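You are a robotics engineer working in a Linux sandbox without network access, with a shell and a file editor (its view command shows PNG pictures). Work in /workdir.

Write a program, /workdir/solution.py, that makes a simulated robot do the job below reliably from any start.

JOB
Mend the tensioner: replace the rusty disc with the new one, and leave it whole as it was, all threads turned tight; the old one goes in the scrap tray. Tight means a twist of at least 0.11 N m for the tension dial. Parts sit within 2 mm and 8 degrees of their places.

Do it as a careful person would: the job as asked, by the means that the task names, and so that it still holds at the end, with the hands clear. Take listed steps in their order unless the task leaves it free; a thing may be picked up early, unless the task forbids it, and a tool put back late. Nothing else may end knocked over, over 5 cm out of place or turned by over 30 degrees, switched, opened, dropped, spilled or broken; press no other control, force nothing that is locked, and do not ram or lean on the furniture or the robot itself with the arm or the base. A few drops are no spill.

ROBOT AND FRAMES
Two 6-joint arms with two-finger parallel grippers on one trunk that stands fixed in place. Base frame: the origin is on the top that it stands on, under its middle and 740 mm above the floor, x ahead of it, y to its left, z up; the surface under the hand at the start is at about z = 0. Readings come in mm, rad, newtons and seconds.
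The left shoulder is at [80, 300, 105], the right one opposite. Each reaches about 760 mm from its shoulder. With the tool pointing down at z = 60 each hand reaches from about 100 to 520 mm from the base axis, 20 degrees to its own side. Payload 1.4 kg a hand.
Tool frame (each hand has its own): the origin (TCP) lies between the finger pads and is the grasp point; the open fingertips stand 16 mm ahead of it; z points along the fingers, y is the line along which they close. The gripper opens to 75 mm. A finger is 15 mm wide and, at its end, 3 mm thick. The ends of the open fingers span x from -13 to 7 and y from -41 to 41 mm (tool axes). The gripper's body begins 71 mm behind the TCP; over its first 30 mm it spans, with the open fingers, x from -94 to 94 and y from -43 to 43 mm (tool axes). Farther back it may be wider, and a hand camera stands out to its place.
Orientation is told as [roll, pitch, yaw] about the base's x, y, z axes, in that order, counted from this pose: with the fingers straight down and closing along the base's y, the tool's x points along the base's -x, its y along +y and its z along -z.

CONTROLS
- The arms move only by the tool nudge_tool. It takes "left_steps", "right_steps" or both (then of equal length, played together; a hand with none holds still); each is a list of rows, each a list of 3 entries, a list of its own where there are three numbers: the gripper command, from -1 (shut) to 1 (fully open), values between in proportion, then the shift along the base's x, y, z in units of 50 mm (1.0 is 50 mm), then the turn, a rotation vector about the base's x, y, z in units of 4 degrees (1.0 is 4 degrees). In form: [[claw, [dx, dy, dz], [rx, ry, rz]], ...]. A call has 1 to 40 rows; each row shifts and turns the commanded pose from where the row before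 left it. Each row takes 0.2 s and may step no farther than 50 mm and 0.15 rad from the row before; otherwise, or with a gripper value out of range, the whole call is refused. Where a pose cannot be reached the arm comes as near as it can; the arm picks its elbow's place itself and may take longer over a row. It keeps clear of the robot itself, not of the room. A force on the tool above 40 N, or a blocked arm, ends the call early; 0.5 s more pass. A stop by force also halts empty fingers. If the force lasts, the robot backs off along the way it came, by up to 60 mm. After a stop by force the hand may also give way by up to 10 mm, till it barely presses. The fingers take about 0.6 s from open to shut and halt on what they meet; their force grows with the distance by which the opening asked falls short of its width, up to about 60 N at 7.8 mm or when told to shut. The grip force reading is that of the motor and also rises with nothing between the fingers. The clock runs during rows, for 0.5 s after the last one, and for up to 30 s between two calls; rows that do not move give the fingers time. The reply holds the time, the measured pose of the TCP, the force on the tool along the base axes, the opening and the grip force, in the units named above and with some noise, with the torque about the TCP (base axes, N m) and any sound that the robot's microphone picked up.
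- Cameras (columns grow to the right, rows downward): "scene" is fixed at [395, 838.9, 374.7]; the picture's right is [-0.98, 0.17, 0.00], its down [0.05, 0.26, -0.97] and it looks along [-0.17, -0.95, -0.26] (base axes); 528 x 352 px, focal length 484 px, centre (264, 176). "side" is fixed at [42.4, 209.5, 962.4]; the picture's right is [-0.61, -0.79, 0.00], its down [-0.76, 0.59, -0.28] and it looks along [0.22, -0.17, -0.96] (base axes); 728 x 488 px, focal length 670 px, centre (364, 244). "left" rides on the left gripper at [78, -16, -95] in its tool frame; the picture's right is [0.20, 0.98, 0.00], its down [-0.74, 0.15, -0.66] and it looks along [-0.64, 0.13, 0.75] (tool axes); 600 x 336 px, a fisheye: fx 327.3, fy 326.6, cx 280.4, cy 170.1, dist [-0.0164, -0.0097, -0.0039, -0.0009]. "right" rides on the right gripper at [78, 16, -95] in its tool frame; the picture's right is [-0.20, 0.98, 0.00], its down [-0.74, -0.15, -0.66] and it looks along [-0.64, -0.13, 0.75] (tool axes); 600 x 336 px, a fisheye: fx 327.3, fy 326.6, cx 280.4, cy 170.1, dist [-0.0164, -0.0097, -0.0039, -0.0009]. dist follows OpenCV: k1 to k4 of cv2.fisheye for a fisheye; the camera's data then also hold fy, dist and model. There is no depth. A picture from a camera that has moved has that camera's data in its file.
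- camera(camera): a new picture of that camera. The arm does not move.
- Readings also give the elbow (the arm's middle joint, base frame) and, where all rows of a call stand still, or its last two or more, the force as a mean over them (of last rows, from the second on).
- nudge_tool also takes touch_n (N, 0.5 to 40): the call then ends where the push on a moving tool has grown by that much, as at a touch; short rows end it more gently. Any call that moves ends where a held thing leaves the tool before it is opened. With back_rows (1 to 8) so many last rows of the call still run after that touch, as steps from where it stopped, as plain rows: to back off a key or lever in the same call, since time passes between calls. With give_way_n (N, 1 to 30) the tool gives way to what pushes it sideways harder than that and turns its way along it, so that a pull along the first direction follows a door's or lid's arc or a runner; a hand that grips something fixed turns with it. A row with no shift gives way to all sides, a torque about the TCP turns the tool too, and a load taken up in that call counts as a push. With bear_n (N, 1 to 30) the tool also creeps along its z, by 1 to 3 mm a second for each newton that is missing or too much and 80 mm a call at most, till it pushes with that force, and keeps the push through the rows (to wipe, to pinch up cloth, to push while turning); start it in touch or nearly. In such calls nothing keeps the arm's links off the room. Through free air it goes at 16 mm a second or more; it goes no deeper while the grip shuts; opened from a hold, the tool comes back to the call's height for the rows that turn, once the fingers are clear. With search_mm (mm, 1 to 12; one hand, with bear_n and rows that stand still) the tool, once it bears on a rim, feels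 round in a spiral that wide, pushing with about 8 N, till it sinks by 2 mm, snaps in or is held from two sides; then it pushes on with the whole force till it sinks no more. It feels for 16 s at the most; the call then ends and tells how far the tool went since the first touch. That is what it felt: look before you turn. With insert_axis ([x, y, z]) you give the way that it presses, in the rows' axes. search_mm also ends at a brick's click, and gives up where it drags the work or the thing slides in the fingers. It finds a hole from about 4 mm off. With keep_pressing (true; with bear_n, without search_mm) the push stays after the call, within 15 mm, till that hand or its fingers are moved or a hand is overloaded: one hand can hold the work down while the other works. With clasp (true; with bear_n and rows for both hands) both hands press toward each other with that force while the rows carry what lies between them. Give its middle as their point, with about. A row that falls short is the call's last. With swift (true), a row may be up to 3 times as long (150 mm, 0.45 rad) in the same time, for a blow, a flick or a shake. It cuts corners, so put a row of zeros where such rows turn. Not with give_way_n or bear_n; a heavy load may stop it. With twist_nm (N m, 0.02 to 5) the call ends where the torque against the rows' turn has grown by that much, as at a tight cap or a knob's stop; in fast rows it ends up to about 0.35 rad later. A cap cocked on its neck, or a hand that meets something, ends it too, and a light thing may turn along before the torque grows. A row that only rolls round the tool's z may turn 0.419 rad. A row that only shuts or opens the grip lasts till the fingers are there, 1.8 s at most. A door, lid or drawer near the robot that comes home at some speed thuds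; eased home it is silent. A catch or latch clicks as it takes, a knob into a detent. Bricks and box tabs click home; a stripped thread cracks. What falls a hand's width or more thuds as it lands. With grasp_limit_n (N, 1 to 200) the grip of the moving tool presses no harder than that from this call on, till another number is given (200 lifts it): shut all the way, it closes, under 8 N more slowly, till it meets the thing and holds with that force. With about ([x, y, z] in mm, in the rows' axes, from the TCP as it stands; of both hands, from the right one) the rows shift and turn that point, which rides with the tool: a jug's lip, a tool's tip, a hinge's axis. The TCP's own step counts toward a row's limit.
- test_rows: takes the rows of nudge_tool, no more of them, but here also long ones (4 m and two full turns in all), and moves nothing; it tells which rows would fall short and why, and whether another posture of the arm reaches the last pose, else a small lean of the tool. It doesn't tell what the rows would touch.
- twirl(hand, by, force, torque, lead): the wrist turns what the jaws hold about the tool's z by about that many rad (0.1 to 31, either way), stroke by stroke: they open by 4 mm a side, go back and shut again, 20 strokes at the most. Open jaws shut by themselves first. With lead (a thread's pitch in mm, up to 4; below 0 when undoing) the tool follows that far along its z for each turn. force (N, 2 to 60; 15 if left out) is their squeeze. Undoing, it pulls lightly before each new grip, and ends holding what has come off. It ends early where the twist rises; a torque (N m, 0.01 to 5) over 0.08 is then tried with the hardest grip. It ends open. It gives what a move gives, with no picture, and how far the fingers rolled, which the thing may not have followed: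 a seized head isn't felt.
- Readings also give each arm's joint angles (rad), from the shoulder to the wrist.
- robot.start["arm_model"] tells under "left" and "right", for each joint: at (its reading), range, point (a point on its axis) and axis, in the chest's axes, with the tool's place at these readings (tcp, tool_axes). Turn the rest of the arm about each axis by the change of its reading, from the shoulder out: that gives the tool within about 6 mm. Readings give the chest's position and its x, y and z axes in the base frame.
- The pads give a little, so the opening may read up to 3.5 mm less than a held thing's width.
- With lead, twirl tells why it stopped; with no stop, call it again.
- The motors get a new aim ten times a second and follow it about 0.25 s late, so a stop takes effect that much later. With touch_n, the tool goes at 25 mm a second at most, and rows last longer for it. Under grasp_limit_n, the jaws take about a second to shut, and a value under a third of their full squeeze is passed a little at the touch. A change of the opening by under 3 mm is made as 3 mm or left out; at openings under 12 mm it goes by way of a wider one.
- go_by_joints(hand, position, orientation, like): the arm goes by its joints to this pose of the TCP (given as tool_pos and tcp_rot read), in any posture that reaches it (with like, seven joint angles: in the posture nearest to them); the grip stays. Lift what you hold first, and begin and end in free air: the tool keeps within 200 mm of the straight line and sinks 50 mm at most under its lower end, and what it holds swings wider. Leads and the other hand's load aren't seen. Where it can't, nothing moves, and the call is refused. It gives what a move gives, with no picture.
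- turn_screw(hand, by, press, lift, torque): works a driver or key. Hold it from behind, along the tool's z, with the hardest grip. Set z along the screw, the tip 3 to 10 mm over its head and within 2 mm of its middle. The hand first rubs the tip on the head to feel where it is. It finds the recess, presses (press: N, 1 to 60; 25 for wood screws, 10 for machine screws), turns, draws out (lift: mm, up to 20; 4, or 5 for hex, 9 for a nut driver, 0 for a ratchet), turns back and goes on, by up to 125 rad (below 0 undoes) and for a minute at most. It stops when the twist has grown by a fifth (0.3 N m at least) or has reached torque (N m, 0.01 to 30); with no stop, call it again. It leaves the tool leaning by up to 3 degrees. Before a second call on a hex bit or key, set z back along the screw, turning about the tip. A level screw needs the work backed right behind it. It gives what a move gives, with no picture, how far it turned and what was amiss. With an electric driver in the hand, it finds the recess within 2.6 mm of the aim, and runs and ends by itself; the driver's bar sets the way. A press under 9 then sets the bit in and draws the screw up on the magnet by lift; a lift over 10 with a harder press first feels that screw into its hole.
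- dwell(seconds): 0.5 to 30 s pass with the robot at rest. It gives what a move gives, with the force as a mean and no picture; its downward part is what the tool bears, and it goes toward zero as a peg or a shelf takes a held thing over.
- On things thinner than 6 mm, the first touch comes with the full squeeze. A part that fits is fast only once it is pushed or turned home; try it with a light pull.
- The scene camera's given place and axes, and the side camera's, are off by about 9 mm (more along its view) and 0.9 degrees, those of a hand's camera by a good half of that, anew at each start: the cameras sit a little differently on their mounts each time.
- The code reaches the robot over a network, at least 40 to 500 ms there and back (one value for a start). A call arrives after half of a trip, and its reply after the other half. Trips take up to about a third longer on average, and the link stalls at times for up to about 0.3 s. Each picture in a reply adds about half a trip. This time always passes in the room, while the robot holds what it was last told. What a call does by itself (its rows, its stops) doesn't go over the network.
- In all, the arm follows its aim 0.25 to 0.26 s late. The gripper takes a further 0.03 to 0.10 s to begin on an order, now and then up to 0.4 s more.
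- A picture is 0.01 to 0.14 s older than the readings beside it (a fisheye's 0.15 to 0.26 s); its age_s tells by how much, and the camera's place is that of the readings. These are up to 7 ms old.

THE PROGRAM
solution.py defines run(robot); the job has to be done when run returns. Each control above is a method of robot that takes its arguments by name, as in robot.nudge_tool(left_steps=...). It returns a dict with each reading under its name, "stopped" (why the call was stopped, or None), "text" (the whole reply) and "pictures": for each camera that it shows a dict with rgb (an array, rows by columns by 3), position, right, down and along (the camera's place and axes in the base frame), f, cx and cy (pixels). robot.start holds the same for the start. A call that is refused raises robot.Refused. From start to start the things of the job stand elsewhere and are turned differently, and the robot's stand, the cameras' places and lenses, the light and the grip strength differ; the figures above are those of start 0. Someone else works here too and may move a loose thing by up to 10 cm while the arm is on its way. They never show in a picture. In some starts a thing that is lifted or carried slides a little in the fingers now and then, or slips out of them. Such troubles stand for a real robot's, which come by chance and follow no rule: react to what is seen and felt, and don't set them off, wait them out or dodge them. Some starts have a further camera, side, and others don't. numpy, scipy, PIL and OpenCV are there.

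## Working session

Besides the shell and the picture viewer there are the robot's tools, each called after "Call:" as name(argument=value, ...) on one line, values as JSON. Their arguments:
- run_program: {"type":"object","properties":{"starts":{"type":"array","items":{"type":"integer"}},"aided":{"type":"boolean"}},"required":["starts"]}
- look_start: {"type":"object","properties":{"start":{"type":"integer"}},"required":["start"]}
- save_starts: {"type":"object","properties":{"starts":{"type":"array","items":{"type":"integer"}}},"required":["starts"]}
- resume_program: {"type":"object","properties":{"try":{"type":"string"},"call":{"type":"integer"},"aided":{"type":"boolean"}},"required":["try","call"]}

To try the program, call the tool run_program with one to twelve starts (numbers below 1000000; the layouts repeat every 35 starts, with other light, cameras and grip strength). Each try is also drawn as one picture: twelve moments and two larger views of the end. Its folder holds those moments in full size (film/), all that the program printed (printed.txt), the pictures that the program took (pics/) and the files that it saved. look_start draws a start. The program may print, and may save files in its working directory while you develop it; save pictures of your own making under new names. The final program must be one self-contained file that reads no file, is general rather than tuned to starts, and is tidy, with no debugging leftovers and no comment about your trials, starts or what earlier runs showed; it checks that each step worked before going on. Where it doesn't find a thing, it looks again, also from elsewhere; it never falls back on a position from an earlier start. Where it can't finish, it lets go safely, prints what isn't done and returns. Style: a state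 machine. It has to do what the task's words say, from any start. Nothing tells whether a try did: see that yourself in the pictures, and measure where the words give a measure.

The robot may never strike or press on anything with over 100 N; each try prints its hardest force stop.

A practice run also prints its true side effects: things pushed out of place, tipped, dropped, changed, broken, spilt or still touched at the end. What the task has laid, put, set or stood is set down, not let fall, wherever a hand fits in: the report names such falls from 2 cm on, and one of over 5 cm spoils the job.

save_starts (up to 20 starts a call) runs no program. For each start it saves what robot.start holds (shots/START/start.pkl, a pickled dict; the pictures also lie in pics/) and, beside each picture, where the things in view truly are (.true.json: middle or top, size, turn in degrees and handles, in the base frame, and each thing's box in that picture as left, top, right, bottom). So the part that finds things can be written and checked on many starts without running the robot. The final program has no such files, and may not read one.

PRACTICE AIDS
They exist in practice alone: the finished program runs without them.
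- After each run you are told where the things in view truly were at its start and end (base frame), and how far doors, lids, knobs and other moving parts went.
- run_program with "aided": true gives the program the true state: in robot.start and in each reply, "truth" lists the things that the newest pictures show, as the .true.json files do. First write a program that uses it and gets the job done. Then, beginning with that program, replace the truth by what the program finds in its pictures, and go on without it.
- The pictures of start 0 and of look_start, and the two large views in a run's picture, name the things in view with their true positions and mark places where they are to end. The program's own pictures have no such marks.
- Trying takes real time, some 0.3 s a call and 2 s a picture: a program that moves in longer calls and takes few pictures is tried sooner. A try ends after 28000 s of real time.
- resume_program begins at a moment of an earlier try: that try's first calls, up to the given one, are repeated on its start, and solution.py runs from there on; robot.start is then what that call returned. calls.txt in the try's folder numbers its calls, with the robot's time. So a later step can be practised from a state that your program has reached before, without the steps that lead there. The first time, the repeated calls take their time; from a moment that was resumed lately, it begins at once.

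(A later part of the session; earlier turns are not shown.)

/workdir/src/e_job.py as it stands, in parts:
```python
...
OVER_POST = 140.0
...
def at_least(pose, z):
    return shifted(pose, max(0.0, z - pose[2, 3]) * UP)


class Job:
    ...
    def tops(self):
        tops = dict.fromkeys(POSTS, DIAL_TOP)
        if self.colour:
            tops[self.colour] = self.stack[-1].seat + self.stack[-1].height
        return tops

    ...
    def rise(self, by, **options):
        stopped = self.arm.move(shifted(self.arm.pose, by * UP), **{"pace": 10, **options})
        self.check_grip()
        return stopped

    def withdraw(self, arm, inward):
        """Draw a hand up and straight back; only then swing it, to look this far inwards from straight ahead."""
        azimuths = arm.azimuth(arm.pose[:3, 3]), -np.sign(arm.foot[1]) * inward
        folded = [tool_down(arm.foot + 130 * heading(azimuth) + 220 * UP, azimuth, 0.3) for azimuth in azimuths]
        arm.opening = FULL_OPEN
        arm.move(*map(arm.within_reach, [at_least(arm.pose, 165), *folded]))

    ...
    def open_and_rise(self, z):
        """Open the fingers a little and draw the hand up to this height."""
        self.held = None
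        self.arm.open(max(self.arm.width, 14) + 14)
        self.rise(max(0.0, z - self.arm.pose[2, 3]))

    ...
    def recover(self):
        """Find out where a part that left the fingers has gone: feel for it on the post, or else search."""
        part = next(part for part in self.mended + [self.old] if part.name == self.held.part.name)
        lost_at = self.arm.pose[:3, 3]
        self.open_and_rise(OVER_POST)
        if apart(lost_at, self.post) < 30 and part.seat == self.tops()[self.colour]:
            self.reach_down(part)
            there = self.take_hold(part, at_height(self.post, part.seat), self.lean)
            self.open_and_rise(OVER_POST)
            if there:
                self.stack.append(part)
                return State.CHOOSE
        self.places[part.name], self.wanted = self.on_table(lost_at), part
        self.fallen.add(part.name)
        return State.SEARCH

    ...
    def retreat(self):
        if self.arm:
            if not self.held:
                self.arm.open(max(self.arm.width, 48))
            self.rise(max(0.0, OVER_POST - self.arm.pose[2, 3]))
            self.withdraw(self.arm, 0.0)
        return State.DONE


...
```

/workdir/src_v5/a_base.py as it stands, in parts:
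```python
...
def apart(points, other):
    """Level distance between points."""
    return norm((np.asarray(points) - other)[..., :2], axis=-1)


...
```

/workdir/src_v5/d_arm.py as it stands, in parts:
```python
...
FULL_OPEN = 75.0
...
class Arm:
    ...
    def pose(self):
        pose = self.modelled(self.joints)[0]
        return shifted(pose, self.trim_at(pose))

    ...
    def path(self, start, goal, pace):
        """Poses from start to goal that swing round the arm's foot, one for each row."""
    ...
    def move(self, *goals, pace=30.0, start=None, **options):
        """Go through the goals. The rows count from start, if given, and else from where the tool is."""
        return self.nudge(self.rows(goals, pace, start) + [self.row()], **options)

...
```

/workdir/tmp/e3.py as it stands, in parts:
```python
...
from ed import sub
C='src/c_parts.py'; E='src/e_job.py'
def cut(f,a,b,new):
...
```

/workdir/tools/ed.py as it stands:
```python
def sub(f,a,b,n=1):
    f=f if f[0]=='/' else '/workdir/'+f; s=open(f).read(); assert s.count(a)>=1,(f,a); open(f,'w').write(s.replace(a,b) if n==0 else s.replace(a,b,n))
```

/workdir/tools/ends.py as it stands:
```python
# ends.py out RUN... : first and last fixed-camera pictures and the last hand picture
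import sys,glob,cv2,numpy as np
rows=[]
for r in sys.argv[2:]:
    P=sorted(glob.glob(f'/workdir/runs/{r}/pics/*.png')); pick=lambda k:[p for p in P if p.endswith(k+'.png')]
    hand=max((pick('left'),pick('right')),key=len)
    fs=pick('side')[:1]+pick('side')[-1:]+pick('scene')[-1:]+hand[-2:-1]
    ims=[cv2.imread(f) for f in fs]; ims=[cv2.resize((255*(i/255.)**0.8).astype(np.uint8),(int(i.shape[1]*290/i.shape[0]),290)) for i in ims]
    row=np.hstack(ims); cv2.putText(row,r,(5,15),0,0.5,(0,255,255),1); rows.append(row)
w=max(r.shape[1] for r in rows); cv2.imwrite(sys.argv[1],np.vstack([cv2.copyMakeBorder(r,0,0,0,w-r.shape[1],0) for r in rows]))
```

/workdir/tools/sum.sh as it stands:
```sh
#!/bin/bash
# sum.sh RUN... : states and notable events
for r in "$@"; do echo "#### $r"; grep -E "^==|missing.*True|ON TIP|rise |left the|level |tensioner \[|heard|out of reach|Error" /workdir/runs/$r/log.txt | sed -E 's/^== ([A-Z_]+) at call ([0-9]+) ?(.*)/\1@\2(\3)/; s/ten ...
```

Call:
run_program(starts=[80,81,82,83,84,85,86,87,88,89,90,91], aided=false)

```text
start 80: the program ran to its end; ended at 723 s after 418 calls; force stops 0; side effects: none; picture: runs/046_start80/film.png
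truly, at the start (base frame, mm): 
truly, at the end (base frame, mm): felt washer middle [309.0, 132.0, 44.0], turned -149.0 degrees; new disc middle [309.0, 132.0, 51.0], turned -64.0 degrees; disc middle [309.0, 132.0, 61.0], turned -143.0 degrees; release collar middle [309.0, 133.0, 70.0], turned -136.0 degrees; tension spring middle [309.0, 133.0, 82.0], turned -136.0 degrees; spring collar middle [309.0, 133.0, 94.0], turned -135.0 degrees; disc middle [250.0, 73.0, 51.0], turned -135.0 degrees; disc middle [250.0, 73.0, 61.0], turned -135.0 degrees; release collar middle [250.0, 73.0, 70.0], turned -135.0 degrees; tension spring middle [250.0, 73.0, 82.0], turned -135.0 degrees; spring collar middle [250.0, 73.0, 94.0], turned -135.0 degrees; tension dial middle [309.0, 132.0, 106.0], turned -70.0 degrees; tension dial middle [250.0, 73.0, 106.0], turned -135.0 degrees; rusty disc middle [139.0, -84.0, 9.0], turned 127.0 degrees; scrap tray top [138.0, -81.0, 4.0], turned -135.0 degrees; thread cone middle [265.0, -477.0, 57.0], turned -135.0 degrees
The tensioner is mended.

start 81: the program ran to its end; ended at 433 s after 233 calls; force stops 0; side effects: none; picture: runs/046_start81/film.png
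truly, at the start (base frame, mm): 
truly, at the end (base frame, mm): 
Stopped in SEARCH: the tension dial is not in sight
Not done: the rusty disc is not in the scrap tray; the stack is not built up with the new disc; the dial has not been turned tight.

start 82: the program ran to its end; ended at 688 s after 469 calls; force stops 0; side effects: none; picture: runs/046_start82/film.png
truly, at the start (base frame, mm): new disc middle [258.0, 353.0, 13.0], turned -91.0 degrees; disc middle [275.0, 162.0, 61.0], turned -90.0 degrees; release collar middle [275.0, 162.0, 70.0], turned -90.0 degrees; tension spring middle [275.0, 162.0, 82.0], turned -90.0 degrees; spring collar middle [275.0, 162.0, 94.0], turned -90.0 degrees; felt washer middle [275.0, 78.0, 44.0], turned -90.0 degrees; disc middle [275.0, 78.0, 51.0], turned -90.0 degrees; disc middle [275.0, 78.0, 61.0], turned -90.0 degrees; release collar middle [275.0, 78.0, 70.0], turned -90.0 degrees; tension spring middle [275.0, 78.0, 82.0], turned -90.0 degrees; spring collar middle [275.0, 78.0, 94.0], turned -90.0 degrees; tension dial middle [275.0, 162.0, 106.0], turned -90.0 degrees; tension dial middle [275.0, 78.0, 106.0], turned -90.0 degrees; rusty disc middle [275.0, 162.0, 51.0], turned -90.0 degrees; scrap tray top [305.0, -110.0, 4.0], turned -90.0 degrees; leaflet middle [545.0, 82.0, 133.0], turned -74.0 degrees
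truly, at the end (base frame, mm): new disc middle [275.0, 162.0, 51.0], turned 136.0 degrees; disc middle [275.0, 162.0, 61.0], turned -104.0 degrees; release collar middle [275.0, 162.0, 70.0], turned -90.0 degrees; tension spring middle [275.0, 162.0, 82.0], turned -90.0 degrees; felt washer middle [275.0, 78.0, 44.0], turned -90.0 degrees; disc middle [275.0, 78.0, 51.0], turned -90.0 degrees; disc middle [275.0, 78.0, 61.0], turned -90.0 degrees; release collar middle [275.0, 78.0, 70.0], turned -90.0 degrees; tension spring middle [275.0, 78.0, 82.0], turned -90.0 degrees; spring collar middle [275.0, 78.0, 94.0], turned -90.0 degrees; tension dial middle [275.0, 162.0, 106.0], turned -18.0 degrees; tension dial middle [275.0, 78.0, 106.0], turned -90.0 degrees; rusty disc middle [306.0, -114.0, 9.0], turned -134.0 degrees; scrap tray top [305.0, -110.0, 4.0], turned -90.0 degrees; spares rest middle [258.0, 353.0, 8.0], turned -91.0 degrees; scrap tray middle [305.0, -110.0, 10.0], turned -90.0 degrees
The tensioner is mended.

start 83: the program ran to its end; ended at 785 s after 432 calls; force stops 0; side effects: none; picture: runs/046_start83/film.png
truly, at the start (base frame, mm): felt washer middle [309.0, 132.0, 44.0], turned -135.0 degrees; new disc middle [355.0, 283.0, 13.0], turned -143.0 degrees; disc middle [309.0, 132.0, 61.0], turned -135.0 degrees; release collar middle [309.0, 132.0, 70.0], turned -135.0 degrees; tension spring middle [309.0, 132.0, 82.0], turned -135.0 degrees; spring collar middle [309.0, 132.0, 94.0], turned -135.0 degrees; disc middle [250.0, 73.0, 51.0], turned -135.0 degrees; disc middle [250.0, 73.0, 61.0], turned -135.0 degrees; release collar middle [250.0, 73.0, 70.0], turned -135.0 degrees; spring collar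 middle [250.0, 73.0, 94.0], turned -135.0 degrees; tension dial middle [309.0, 132.0, 106.0], turned -135.0 degrees; tension dial middle [250.0, 73.0, 106.0], turned -135.0 degrees; rusty disc middle [309.0, 132.0, 51.0], turned -135.0 degrees; scrap tray top [138.0, -81.0, 4.0], turned -135.0 degrees; spares rest middle [355.0, 283.0, 8.0], turned -143.0 degrees; thread cone middle [265.0, -477.0, 57.0], turned -135.0 degrees
truly, at the end (base frame, mm): new disc middle [309.0, 132.0, 51.0], turned 104.0 degrees; disc middle [308.0, 132.0, 61.0], turned -157.0 degrees; release collar middle [309.0, 132.0, 70.0], turned -175.0 degrees; tension spring middle [309.0, 132.0, 82.0], turned -137.0 degrees; spring collar middle [309.0, 132.0, 94.0], turned -178.0 degrees; disc middle [250.0, 73.0, 51.0], turned -135.0 degrees; disc middle [250.0, 73.0, 61.0], turned -135.0 degrees; release collar middle [250.0, 73.0, 70.0], turned -135.0 degrees; tension spring middle [250.0, 73.0, 82.0], turned -135.0 degrees; spring collar middle [250.0, 73.0, 94.0], turned -135.0 degrees; tension dial middle [309.0, 132.0, 106.0], turned -70.0 degrees; tension dial middle [250.0, 73.0, 106.0], turned -135.0 degrees; rusty disc middle [138.0, -83.0, 9.0], turned 159.0 degrees; scrap tray top [138.0, -81.0, 4.0], turned -135.0 degrees; thread cone middle [265.0, -477.0, 57.0], turned -135.0 degrees; thread cone middle [194.0, -513.0, 57.0], turned -65.0 degrees
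The tensioner is mended.

start 84: the program ran to its end; ended at 707 s after 405 calls; force stops 0; side effects: none; picture: runs/046_start84/film.png
truly, at the start (base frame, mm): 
truly, at the end (base frame, mm): new disc middle [275.0, 162.0, 51.0], turned 158.0 degrees; disc middle [275.0, 162.0, 61.0], turned -90.0 degrees; release collar middle [275.0, 162.0, 70.0], turned -90.0 degrees; tension spring middle [275.0, 162.0, 82.0], turned -91.0 degrees; disc middle [275.0, 78.0, 51.0], turned -90.0 degrees; disc middle [275.0, 78.0, 61.0], turned -90.0 degrees; release collar middle [275.0, 78.0, 70.0], turned -90.0 degrees; tension spring middle [275.0, 78.0, 82.0], turned -90.0 degrees; spring collar middle [275.0, 78.0, 94.0], turned -90.0 degrees; tension dial middle [275.0, 162.0, 106.0], turned -20.0 degrees; tension dial middle [275.0, 78.0, 106.0], turned -90.0 degrees; rusty disc middle [306.0, -111.0, 9.0], turned -117.0 degrees; scrap tray top [305.0, -110.0, 4.0], turned -90.0 degrees; spares rest middle [207.0, 283.0, 8.0], turned -113.0 degrees; scrap tray middle [305.0, -110.0, 10.0], turned -90.0 degrees; thread cone middle [650.0, -375.0, 57.0], turned -20.0 degrees
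The tensioner is mended.

start 85: the program ran to its end; ended at 745 s after 448 calls; force stops 0; side effects: none; picture: runs/046_start85/film.png
truly, at the start (base frame, mm): 
truly, at the end (base frame, mm): 
The tensioner is mended.

start 86: the program ran to its end; ended at 706 s after 468 calls; force stops 0; side effects: none; picture: runs/046_start86/film.png
truly, at the start (base frame, mm): 
truly, at the end (base frame, mm): 
The tensioner is mended.

start 87: the program ran to its end; ended at 692 s after 433 calls; force stops 0; side effects: none; picture: runs/046_start87/film.png
truly, at the start (base frame, mm): 
truly, at the end (base frame, mm): felt washer middle [225.0, 212.0, 44.0], turned -90.0 degrees; new disc middle [225.0, 212.0, 51.0], turned -60.0 degrees; disc middle [225.0, 212.0, 61.0], turned -90.0 degrees; release collar middle [225.0, 212.0, 70.0], turned -90.0 degrees; tension spring middle [225.0, 212.0, 82.0], turned -91.0 degrees; spring collar middle [225.0, 212.0, 94.0], turned -90.0 degrees; felt washer middle [225.0, 128.0, 44.0], turned -90.0 degrees; disc middle [225.0, 128.0, 51.0], turned -90.0 degrees; disc middle [225.0, 128.0, 61.0], turned -90.0 degrees; release collar middle [225.0, 128.0, 70.0], turned -90.0 degrees; tension spring middle [225.0, 128.0, 82.0], turned -90.0 degrees; spring collar middle [225.0, 128.0, 94.0], turned -90.0 degrees; tension dial middle [225.0, 212.0, 106.0], turned 37.0 degrees; tension dial middle [225.0, 128.0, 106.0], turned -90.0 degrees; rusty disc middle [254.0, -59.0, 9.0], turned -125.0 degrees; scrap tray top [255.0, -60.0, 4.0], turned -90.0 degrees
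The tensioner is mended.

start 88: the program ran to its end; ended at 764 s after 437 calls; force stops 0; side effects: none; picture: runs/046_start88/film.png
truly, at the start (base frame, mm): 
truly, at the end (base frame, mm): 
The tensioner is mended.

start 89: the program ran to its end; ended at 689 s after 431 calls; force stops 0; side effects: none; picture: runs/046_start89/film.png
truly, at the start (base frame, mm): 
truly, at the end (base frame, mm): 
The tensioner is mended.

start 90: the program ran to its end; ended at 660 s after 405 calls; force stops 0; side effects: none; picture: runs/046_start90/film.png
truly, at the start (base frame, mm): 
truly, at the end (base frame, mm): new disc middle [225.0, 212.0, 51.0], turned -63.0 degrees; disc middle [225.0, 212.0, 61.0], turned -110.0 degrees; release collar middle [225.0, 212.0, 70.0], turned -91.0 degrees; tension spring middle [225.0, 212.0, 82.0], turned -95.0 degrees; disc middle [225.0, 128.0, 51.0], turned -90.0 degrees; disc middle [225.0, 128.0, 61.0], turned -90.0 degrees; release collar middle [225.0, 128.0, 70.0], turned -90.0 degrees; tension spring middle [225.0, 128.0, 82.0], turned -90.0 degrees; spring collar middle [225.0, 128.0, 94.0], turned -90.0 degrees; tension dial middle [225.0, 212.0, 106.0], turned -28.0 degrees; tension dial middle [225.0, 128.0, 106.0], turned -90.0 degrees; rusty disc middle [256.0, -60.0, 9.0], turned -122.0 degrees; scrap tray top [255.0, -60.0, 4.0], turned -90.0 degrees; thread cone middle [600.0, -325.0, 57.0], turned -20.0 degrees; thread cone middle [625.0, -250.0, 57.0], turned -90.0 degrees; spares rest middle [312.0, 292.0, 8.0], turned -117.0 degrees
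The tensioner is mended.

start 91: the program ran to its end; ended at 700 s after 480 calls; force stops 0; side effects: none; picture: runs/046_start91/film.png
truly, at the start (base frame, mm): felt washer middle [292.0, -115.0, 44.0], turned -45.0 degrees; new disc middle [191.0, 21.0, 13.0], turned -72.0 degrees; disc middle [292.0, -115.0, 61.0], turned -45.0 degrees; release collar middle [292.0, -115.0, 70.0], turned -45.0 degrees; tension spring middle [292.0, -115.0, 82.0], turned -45.0 degrees; spring collar middle [292.0, -115.0, 94.0], turned -45.0 degrees; disc middle [351.0, -175.0, 51.0], turned -45.0 degrees; disc middle [351.0, -175.0, 61.0], turned -45.0 degrees; release collar middle [351.0, -175.0, 70.0], turned -45.0 degrees; tension spring middle [351.0, -175.0, 82.0], turned -45.0 degrees; spring collar middle [351.0, -175.0, 94.0], turned -45.0 degrees; tension dial middle [292.0, -115.0, 106.0], turned -45.0 degrees; tension dial middle [351.0, -175.0, 106.0], turned -45.0 degrees; rusty disc middle [292.0, -115.0, 51.0], turned -45.0 degrees; scrap tray top [506.0, -286.0, 4.0], turned -45.0 degrees; scrap tray middle [506.0, -286.0, 10.0], turned -45.0 degrees
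truly, at the end (base frame, mm): felt washer middle [292.0, -116.0, 44.0], turned -44.0 degrees; new disc middle [292.0, -116.0, 51.0], turned -142.0 degrees; disc middle [292.0, -116.0, 61.0], turned -66.0 degrees; release collar middle [292.0, -115.0, 70.0], turned -60.0 degrees; tension spring middle [292.0, -115.0, 82.0], turned -43.0 degrees; spring collar middle [292.0, -115.0, 94.0], turned -77.0 degrees; felt washer middle [351.0, -175.0, 44.0], turned -45.0 degrees; disc middle [351.0, -175.0, 51.0], turned -45.0 degrees; disc middle [351.0, -175.0, 61.0], turned -45.0 degrees; release collar middle [351.0, -175.0, 70.0], turned -45.0 degrees; tension spring middle [351.0, -175.0, 82.0], turned -45.0 degrees; spring collar middle [351.0, -175.0, 94.0], turned -45.0 degrees; tension dial middle [292.0, -115.0, 106.0], turned 64.0 degrees; tension dial middle [351.0, -175.0, 106.0], turned -45.0 degrees; rusty disc middle [505.0, -288.0, 9.0], turned -101.0 degrees; scrap tray top [506.0, -286.0, 4.0], turned -45.0 degrees
The tensioner is mended.
```

```bash
cd /workdir; md5sum solution.py; head -c 1500 runs/046_start81/calls.txt | head -3 | cut -c1-300; echo ...; sed -n '74,100p' runs/046_start81/calls.txt | cut -c1-170; ls runs/046_start81/pics | grep png | tr '\n' ' ' | cut -c1-900
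```

```text
bd76bfbbd30c8842f69d0fb5c6c63311  solution.py
1 0.4 s camera
2 1.0 s camera
3 2.5 s nudge_tool
...
74 162.0 s nudge_tool
75 167.3 s nudge_tool
76 168.8 s nudge_tool
77 169.9 s nudge_tool
78 175.3 s nudge_tool
79 177.1 s nudge_tool
80 182.5 s nudge_tool
81 184.0 s nudge_tool
82 185.1 s nudge_tool
83 190.6 s nudge_tool
84 192.5 s nudge_tool
85 196.2 s nudge_tool
86 198.2 s nudge_tool
87 199.4 s nudge_tool
88 200.5 s nudge_tool
89 200.8 s test_rows
90 203.2 s nudge_tool
91 203.5 s camera
92 204.3 s test_rows
93 206.1 s nudge_tool
94 206.4 s camera
95 207.3 s test_rows
96 209.3 s nudge_tool
97 209.6 s camera
98 210.4 s test_rows
99 212.6 s nudge_tool
100 212.8 s camera
000_left.png 000_right.png 000_scene.png 000_side.png 001_side.png 002_scene.png 004_right.png 007_right.png 011_right.png 015_right.png 018_right.png 022_right.png 024_right.png 027_right.png 029_right.png 031_right.png 034_right.png 036_right.png 116_right.png 119_right.png 123_right.png 126_right.png 129_right.png 133_right.png 136_right.png 139_right.png 142_right.png 146_right.png 149_right.png 152_right.png 156_right.png 159_right.png 162_right.png 165_right.png 169_right.png 172_right.png 175_right.png 179_right.png 182_right.png 185_right.png 188_right.png 192_right.png 195_right.png 198_right.png 201_right.png 205_right.png 208_right.png 211_right.png 215_right.png 218_right.png 221_right.png 225_right.png 228_right.png 233_right.png 236_right.png 239_right.png 242_right.png 249_right.png 252_right.png 255_right.png 258_right.png 261_right.png 265_right.png 268_right.png 
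```

View /workdir/runs/046_start81/film.png

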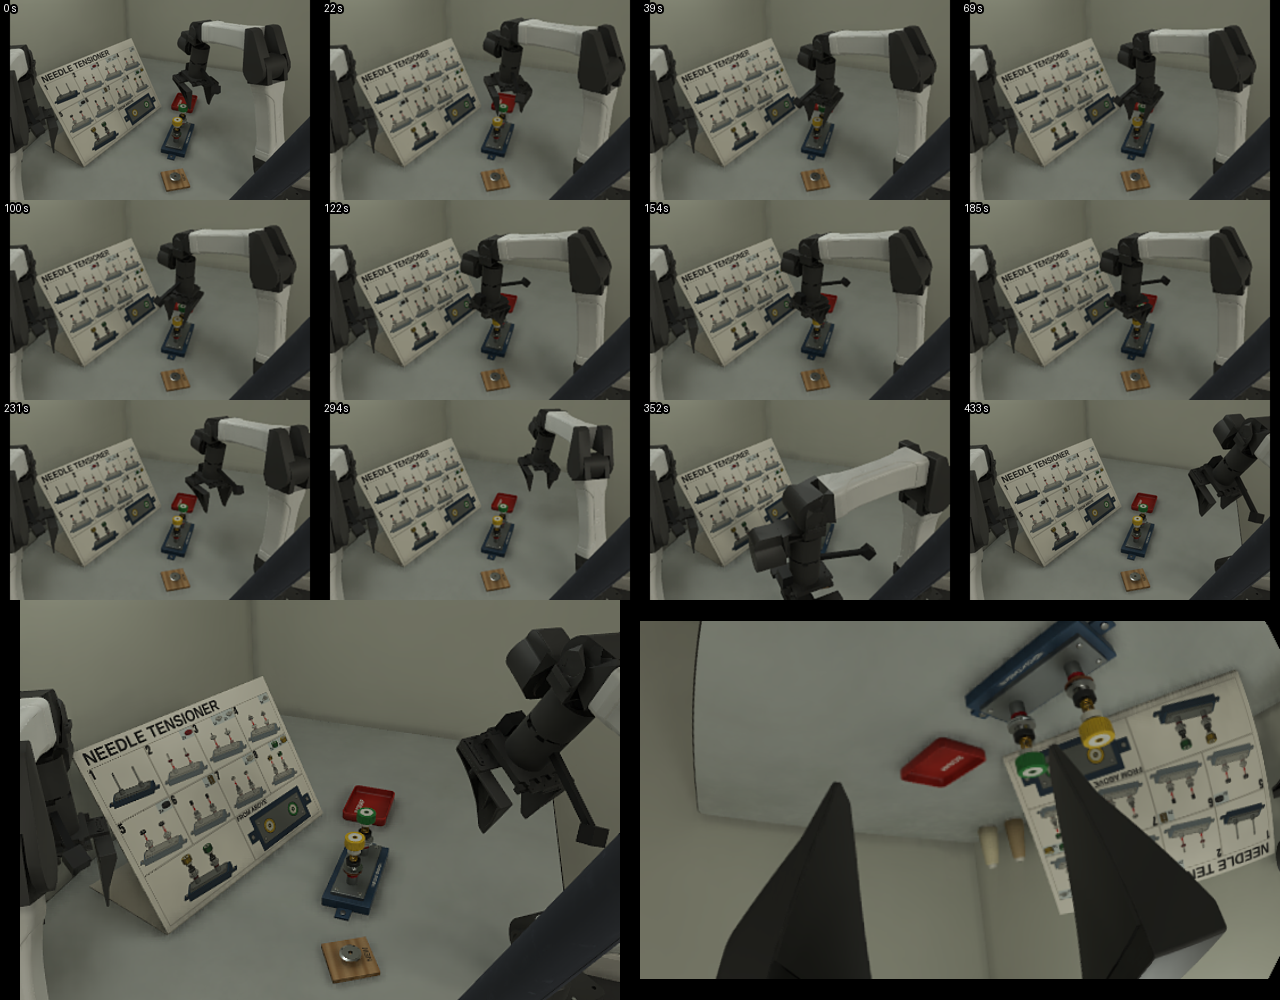

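```bash
cd /workdir && python3 - <<'EOF'
import sys; sys.path.insert(0,'tools')
from ed import sub
E='src/e_job.py'
sub(E,'''        lost_at = self.arm.pose[:3, 3]
        self.open_and_rise(OVER_POST)
        if apart(lost_at, self.post) < 30 and part.seat == self.tops()[self.colour]:
''','''        lost_at = self.arm.pose[:3, 3]
        if self.stack[-1] == part:
            self.stack.pop()
        self.open_and_rise(OVER_POST)
        if apart(lost_at, self.post) < 70 and part.seat == self.tops()[self.colour]:
''')
sub(E,'''        arm.opening = FULL_OPEN
        arm.move(*map(arm.within_reach''','''        arm.move(*map(arm.within_reach''')
sub(E,'''            self.rise(max(0.0, OVER_POST - self.arm.pose[2, 3]))
            self.withdraw(self.arm, 0.0)''','''            self.arm.move(at_least(self.arm.pose, OVER_POST), pace=10)
            self.withdraw(self.arm, 0.0)''')
EOF
./build.sh dev; python3 tools/ends.py tmp/a.png 046_start85 046_start86 046_start88 046_start89; ls runs/046_start85/film | tr '\n' ' '
```

```text
1729 solution.py
00_0s.png 01_27s.png 02_66s.png 03_96s.png 04_125s.png 05_179s.png 06_225s.png 07_313s.png 08_394s.png 09_493s.png 10_676s.png 11_745s.png 
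```

Call:
run_program(starts=[81], aided=true)

```text
start 81: the program ran to its end; ended at 761 s after 468 calls; force stops 0; side effects: none; picture: runs/047_start81/film.png
truly, at the start (base frame, mm): 
truly, at the end (base frame, mm): felt washer middle [363.0, -186.0, 44.0], turned -47.0 degrees; new disc middle [363.0, -186.0, 51.0], turned -80.0 degrees; disc middle [363.0, -186.0, 61.0], turned -45.0 degrees; release collar middle [362.0, -186.0, 70.0], turned -53.0 degrees; tension spring middle [363.0, -186.0, 82.0], turned -10.0 degrees; spring collar middle [362.0, -186.0, 94.0], turned -46.0 degrees; felt washer middle [422.0, -245.0, 44.0], turned -45.0 degrees; disc middle [422.0, -245.0, 51.0], turned -45.0 degrees; disc middle [422.0, -245.0, 61.0], turned -45.0 degrees; release collar middle [422.0, -245.0, 70.0], turned -45.0 degrees; tension spring middle [422.0, -245.0, 82.0], turned -45.0 degrees; spring collar middle [422.0, -245.0, 94.0], turned -45.0 degrees; tension dial middle [363.0, -186.0, 106.0], turned 44.0 degrees; tension dial middle [422.0, -245.0, 106.0], turned -45.0 degrees; rusty disc middle [585.0, -364.0, 9.0], turned -73.0 degrees; scrap tray top [576.0, -357.0, 4.0], turned -45.0 degrees
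The tensioner is mended.
```

```bash
cd /workdir && r=$(ls -t runs | head -1); echo $r; tools/sum.sh $r | cut -c1-900; grep -B5 -A16 -m1 "== RECOVER" runs/$r/log.txt | sed -E 's/ tilt.* w / w /; s/ +/ /g; s/trim.*//' | cut -c1-150
```

```text
047_start81
#### 047_start81
SURVEY@0 CALIBRATE@3 lean 0.06 UNSCREW@19 PARK@78(dial) TAKE_OFF@86 PARK@104(spring collar) TAKE_OFF@112 PARK@125(spring) #127 w0.0 row 7 (right hand): the held thing left the tool; the commanded heard:thud RECOVER@127(spring) SEARCH@129(spring) TAKE_OFF@135 PARK@150(release collar) TAKE_OFF@158 PARK@169(upper disc) TAKE_OFF@177 SCRAP@188(rusty disc) SCRAP@191(rusty disc) SCRAP@194(rusty disc) SCRAP@200(rusty disc) SCRAP@206(rusty disc) SCRAP@209(rusty disc) SCRAP@212(rusty disc) SCRAP@215(rusty disc) SCRAP@221(rusty disc) #226 w30.7 right hand out of reach, approached as far as the arm can:row 6 (row 6: the arm can't take that pose from this posture SEARCH@232(new disc) PICK@235(new disc) level 12.97 /10.49 PUT_ON@250(new disc) PICK@264(upper disc) level 1.82 /1.4 PUT_ON@279(upper disc) PICK@295(release collar) level 0.8 /0.98 PUT_ON@312(release collar) PICK@320(spring) level 1.65 /1.94
 missing release collar False 32 0.88
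 #125 t241.1 r n4 [ 367.2 -177.1 137.3] w 12.2 
== PARK at call 125 tension spring
 stance [ 246.92 -260.91 1.9 ] [0. 3.] ('postgap', np.float64(32.0))
 #127 t243.7 r n10 [ 250.7 -257.2 145.8] w 0.0 row 7 (right hand): the held thing left the tool; the commanded heard:thud
== RECOVER at call 127 tension spring
 #128 t244.8 r n1 [ 251.1 -257.3 145.9] w 28.0 
 #129 t246.0 r n2 [ 251.1 -257.2 145.9] w 28.0 
== SEARCH at call 129 tension spring
 #131 t248.4 r n5 [ 221.3 -277.6 149.2] w 75.0 
 #132 look
 find tension spring 2 [ 238.15 -103.18 10.77] 22 -> None
 find tension spring 2 [ 361.3 -171.22 24. ] 26 -> None
 find tension spring 2 [ 396.42 -206.81 24. ] 26 -> None
 find tension spring 2 [ 431.53 -242.4 24. ] 26 -> None
 find tension spring 2 [ 250.75 -257.24 1.95] 150 -> (array([ 279.66, -242.79, 1.94]), 0, 0.96, (4, 10))
 #134 t251.6 r n7 [ 278.8 -254.7 84.3] w 75.0 
 #135 look
 find tension spring 2 [ 279.66 -242.79 1.94] 12 -> (array([ 280.14, -240.32, 1.94]), 0, 0.93, (4, 10))
== TAKE_OFF at call 135 
 #136 t254.8 r n10 [ 364.3 -179.2 139.2] w 40.3 
 #137 look tens 159 tcp-post [ -2.57 -2.62 138.84] 
```

```bash
cd /workdir && ls && wc -l src/*.py && cat build.sh && ls runs | tail -5
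```

```text
__pycache__
build.sh
dev
exp
pics
runs
shots
solution.py
src
src_old
src_v2
src_v3
src_v4
src_v5
start0
tmp
tools
  317 src/a_base.py
  129 src/b_models.py
  186 src/c_parts.py
  184 src/d_arm.py
  793 src/e_job.py
 1609 total
#!/bin/bash
# build.sh final | dev [stop_state] | resume RUN CALL [stop_state]
cd /workdir; cat src/[a-z]_*.py > solution.py
case $1 in
 dev) cat dev/dev.py >> solution.py; [ -n "$2" ] && echo "STOP_AT='$2'.split(',')" >> solution.py;;
 resume) cat dev/dev.py >> solution.py; python3 -c "print('RESUME=(%d,%r)'%($3,open('runs/$2/state%03d.pk'%$3,'rb').read()))" >> solution.py; [ -n "$4" ] && echo "STOP_AT='$4'.split(',')" >> solution.py;;
esac
python3 -m py_compile solution.py && wc -l solution.py
046_start88
046_start89
046_start90
046_start91
047_start81
```

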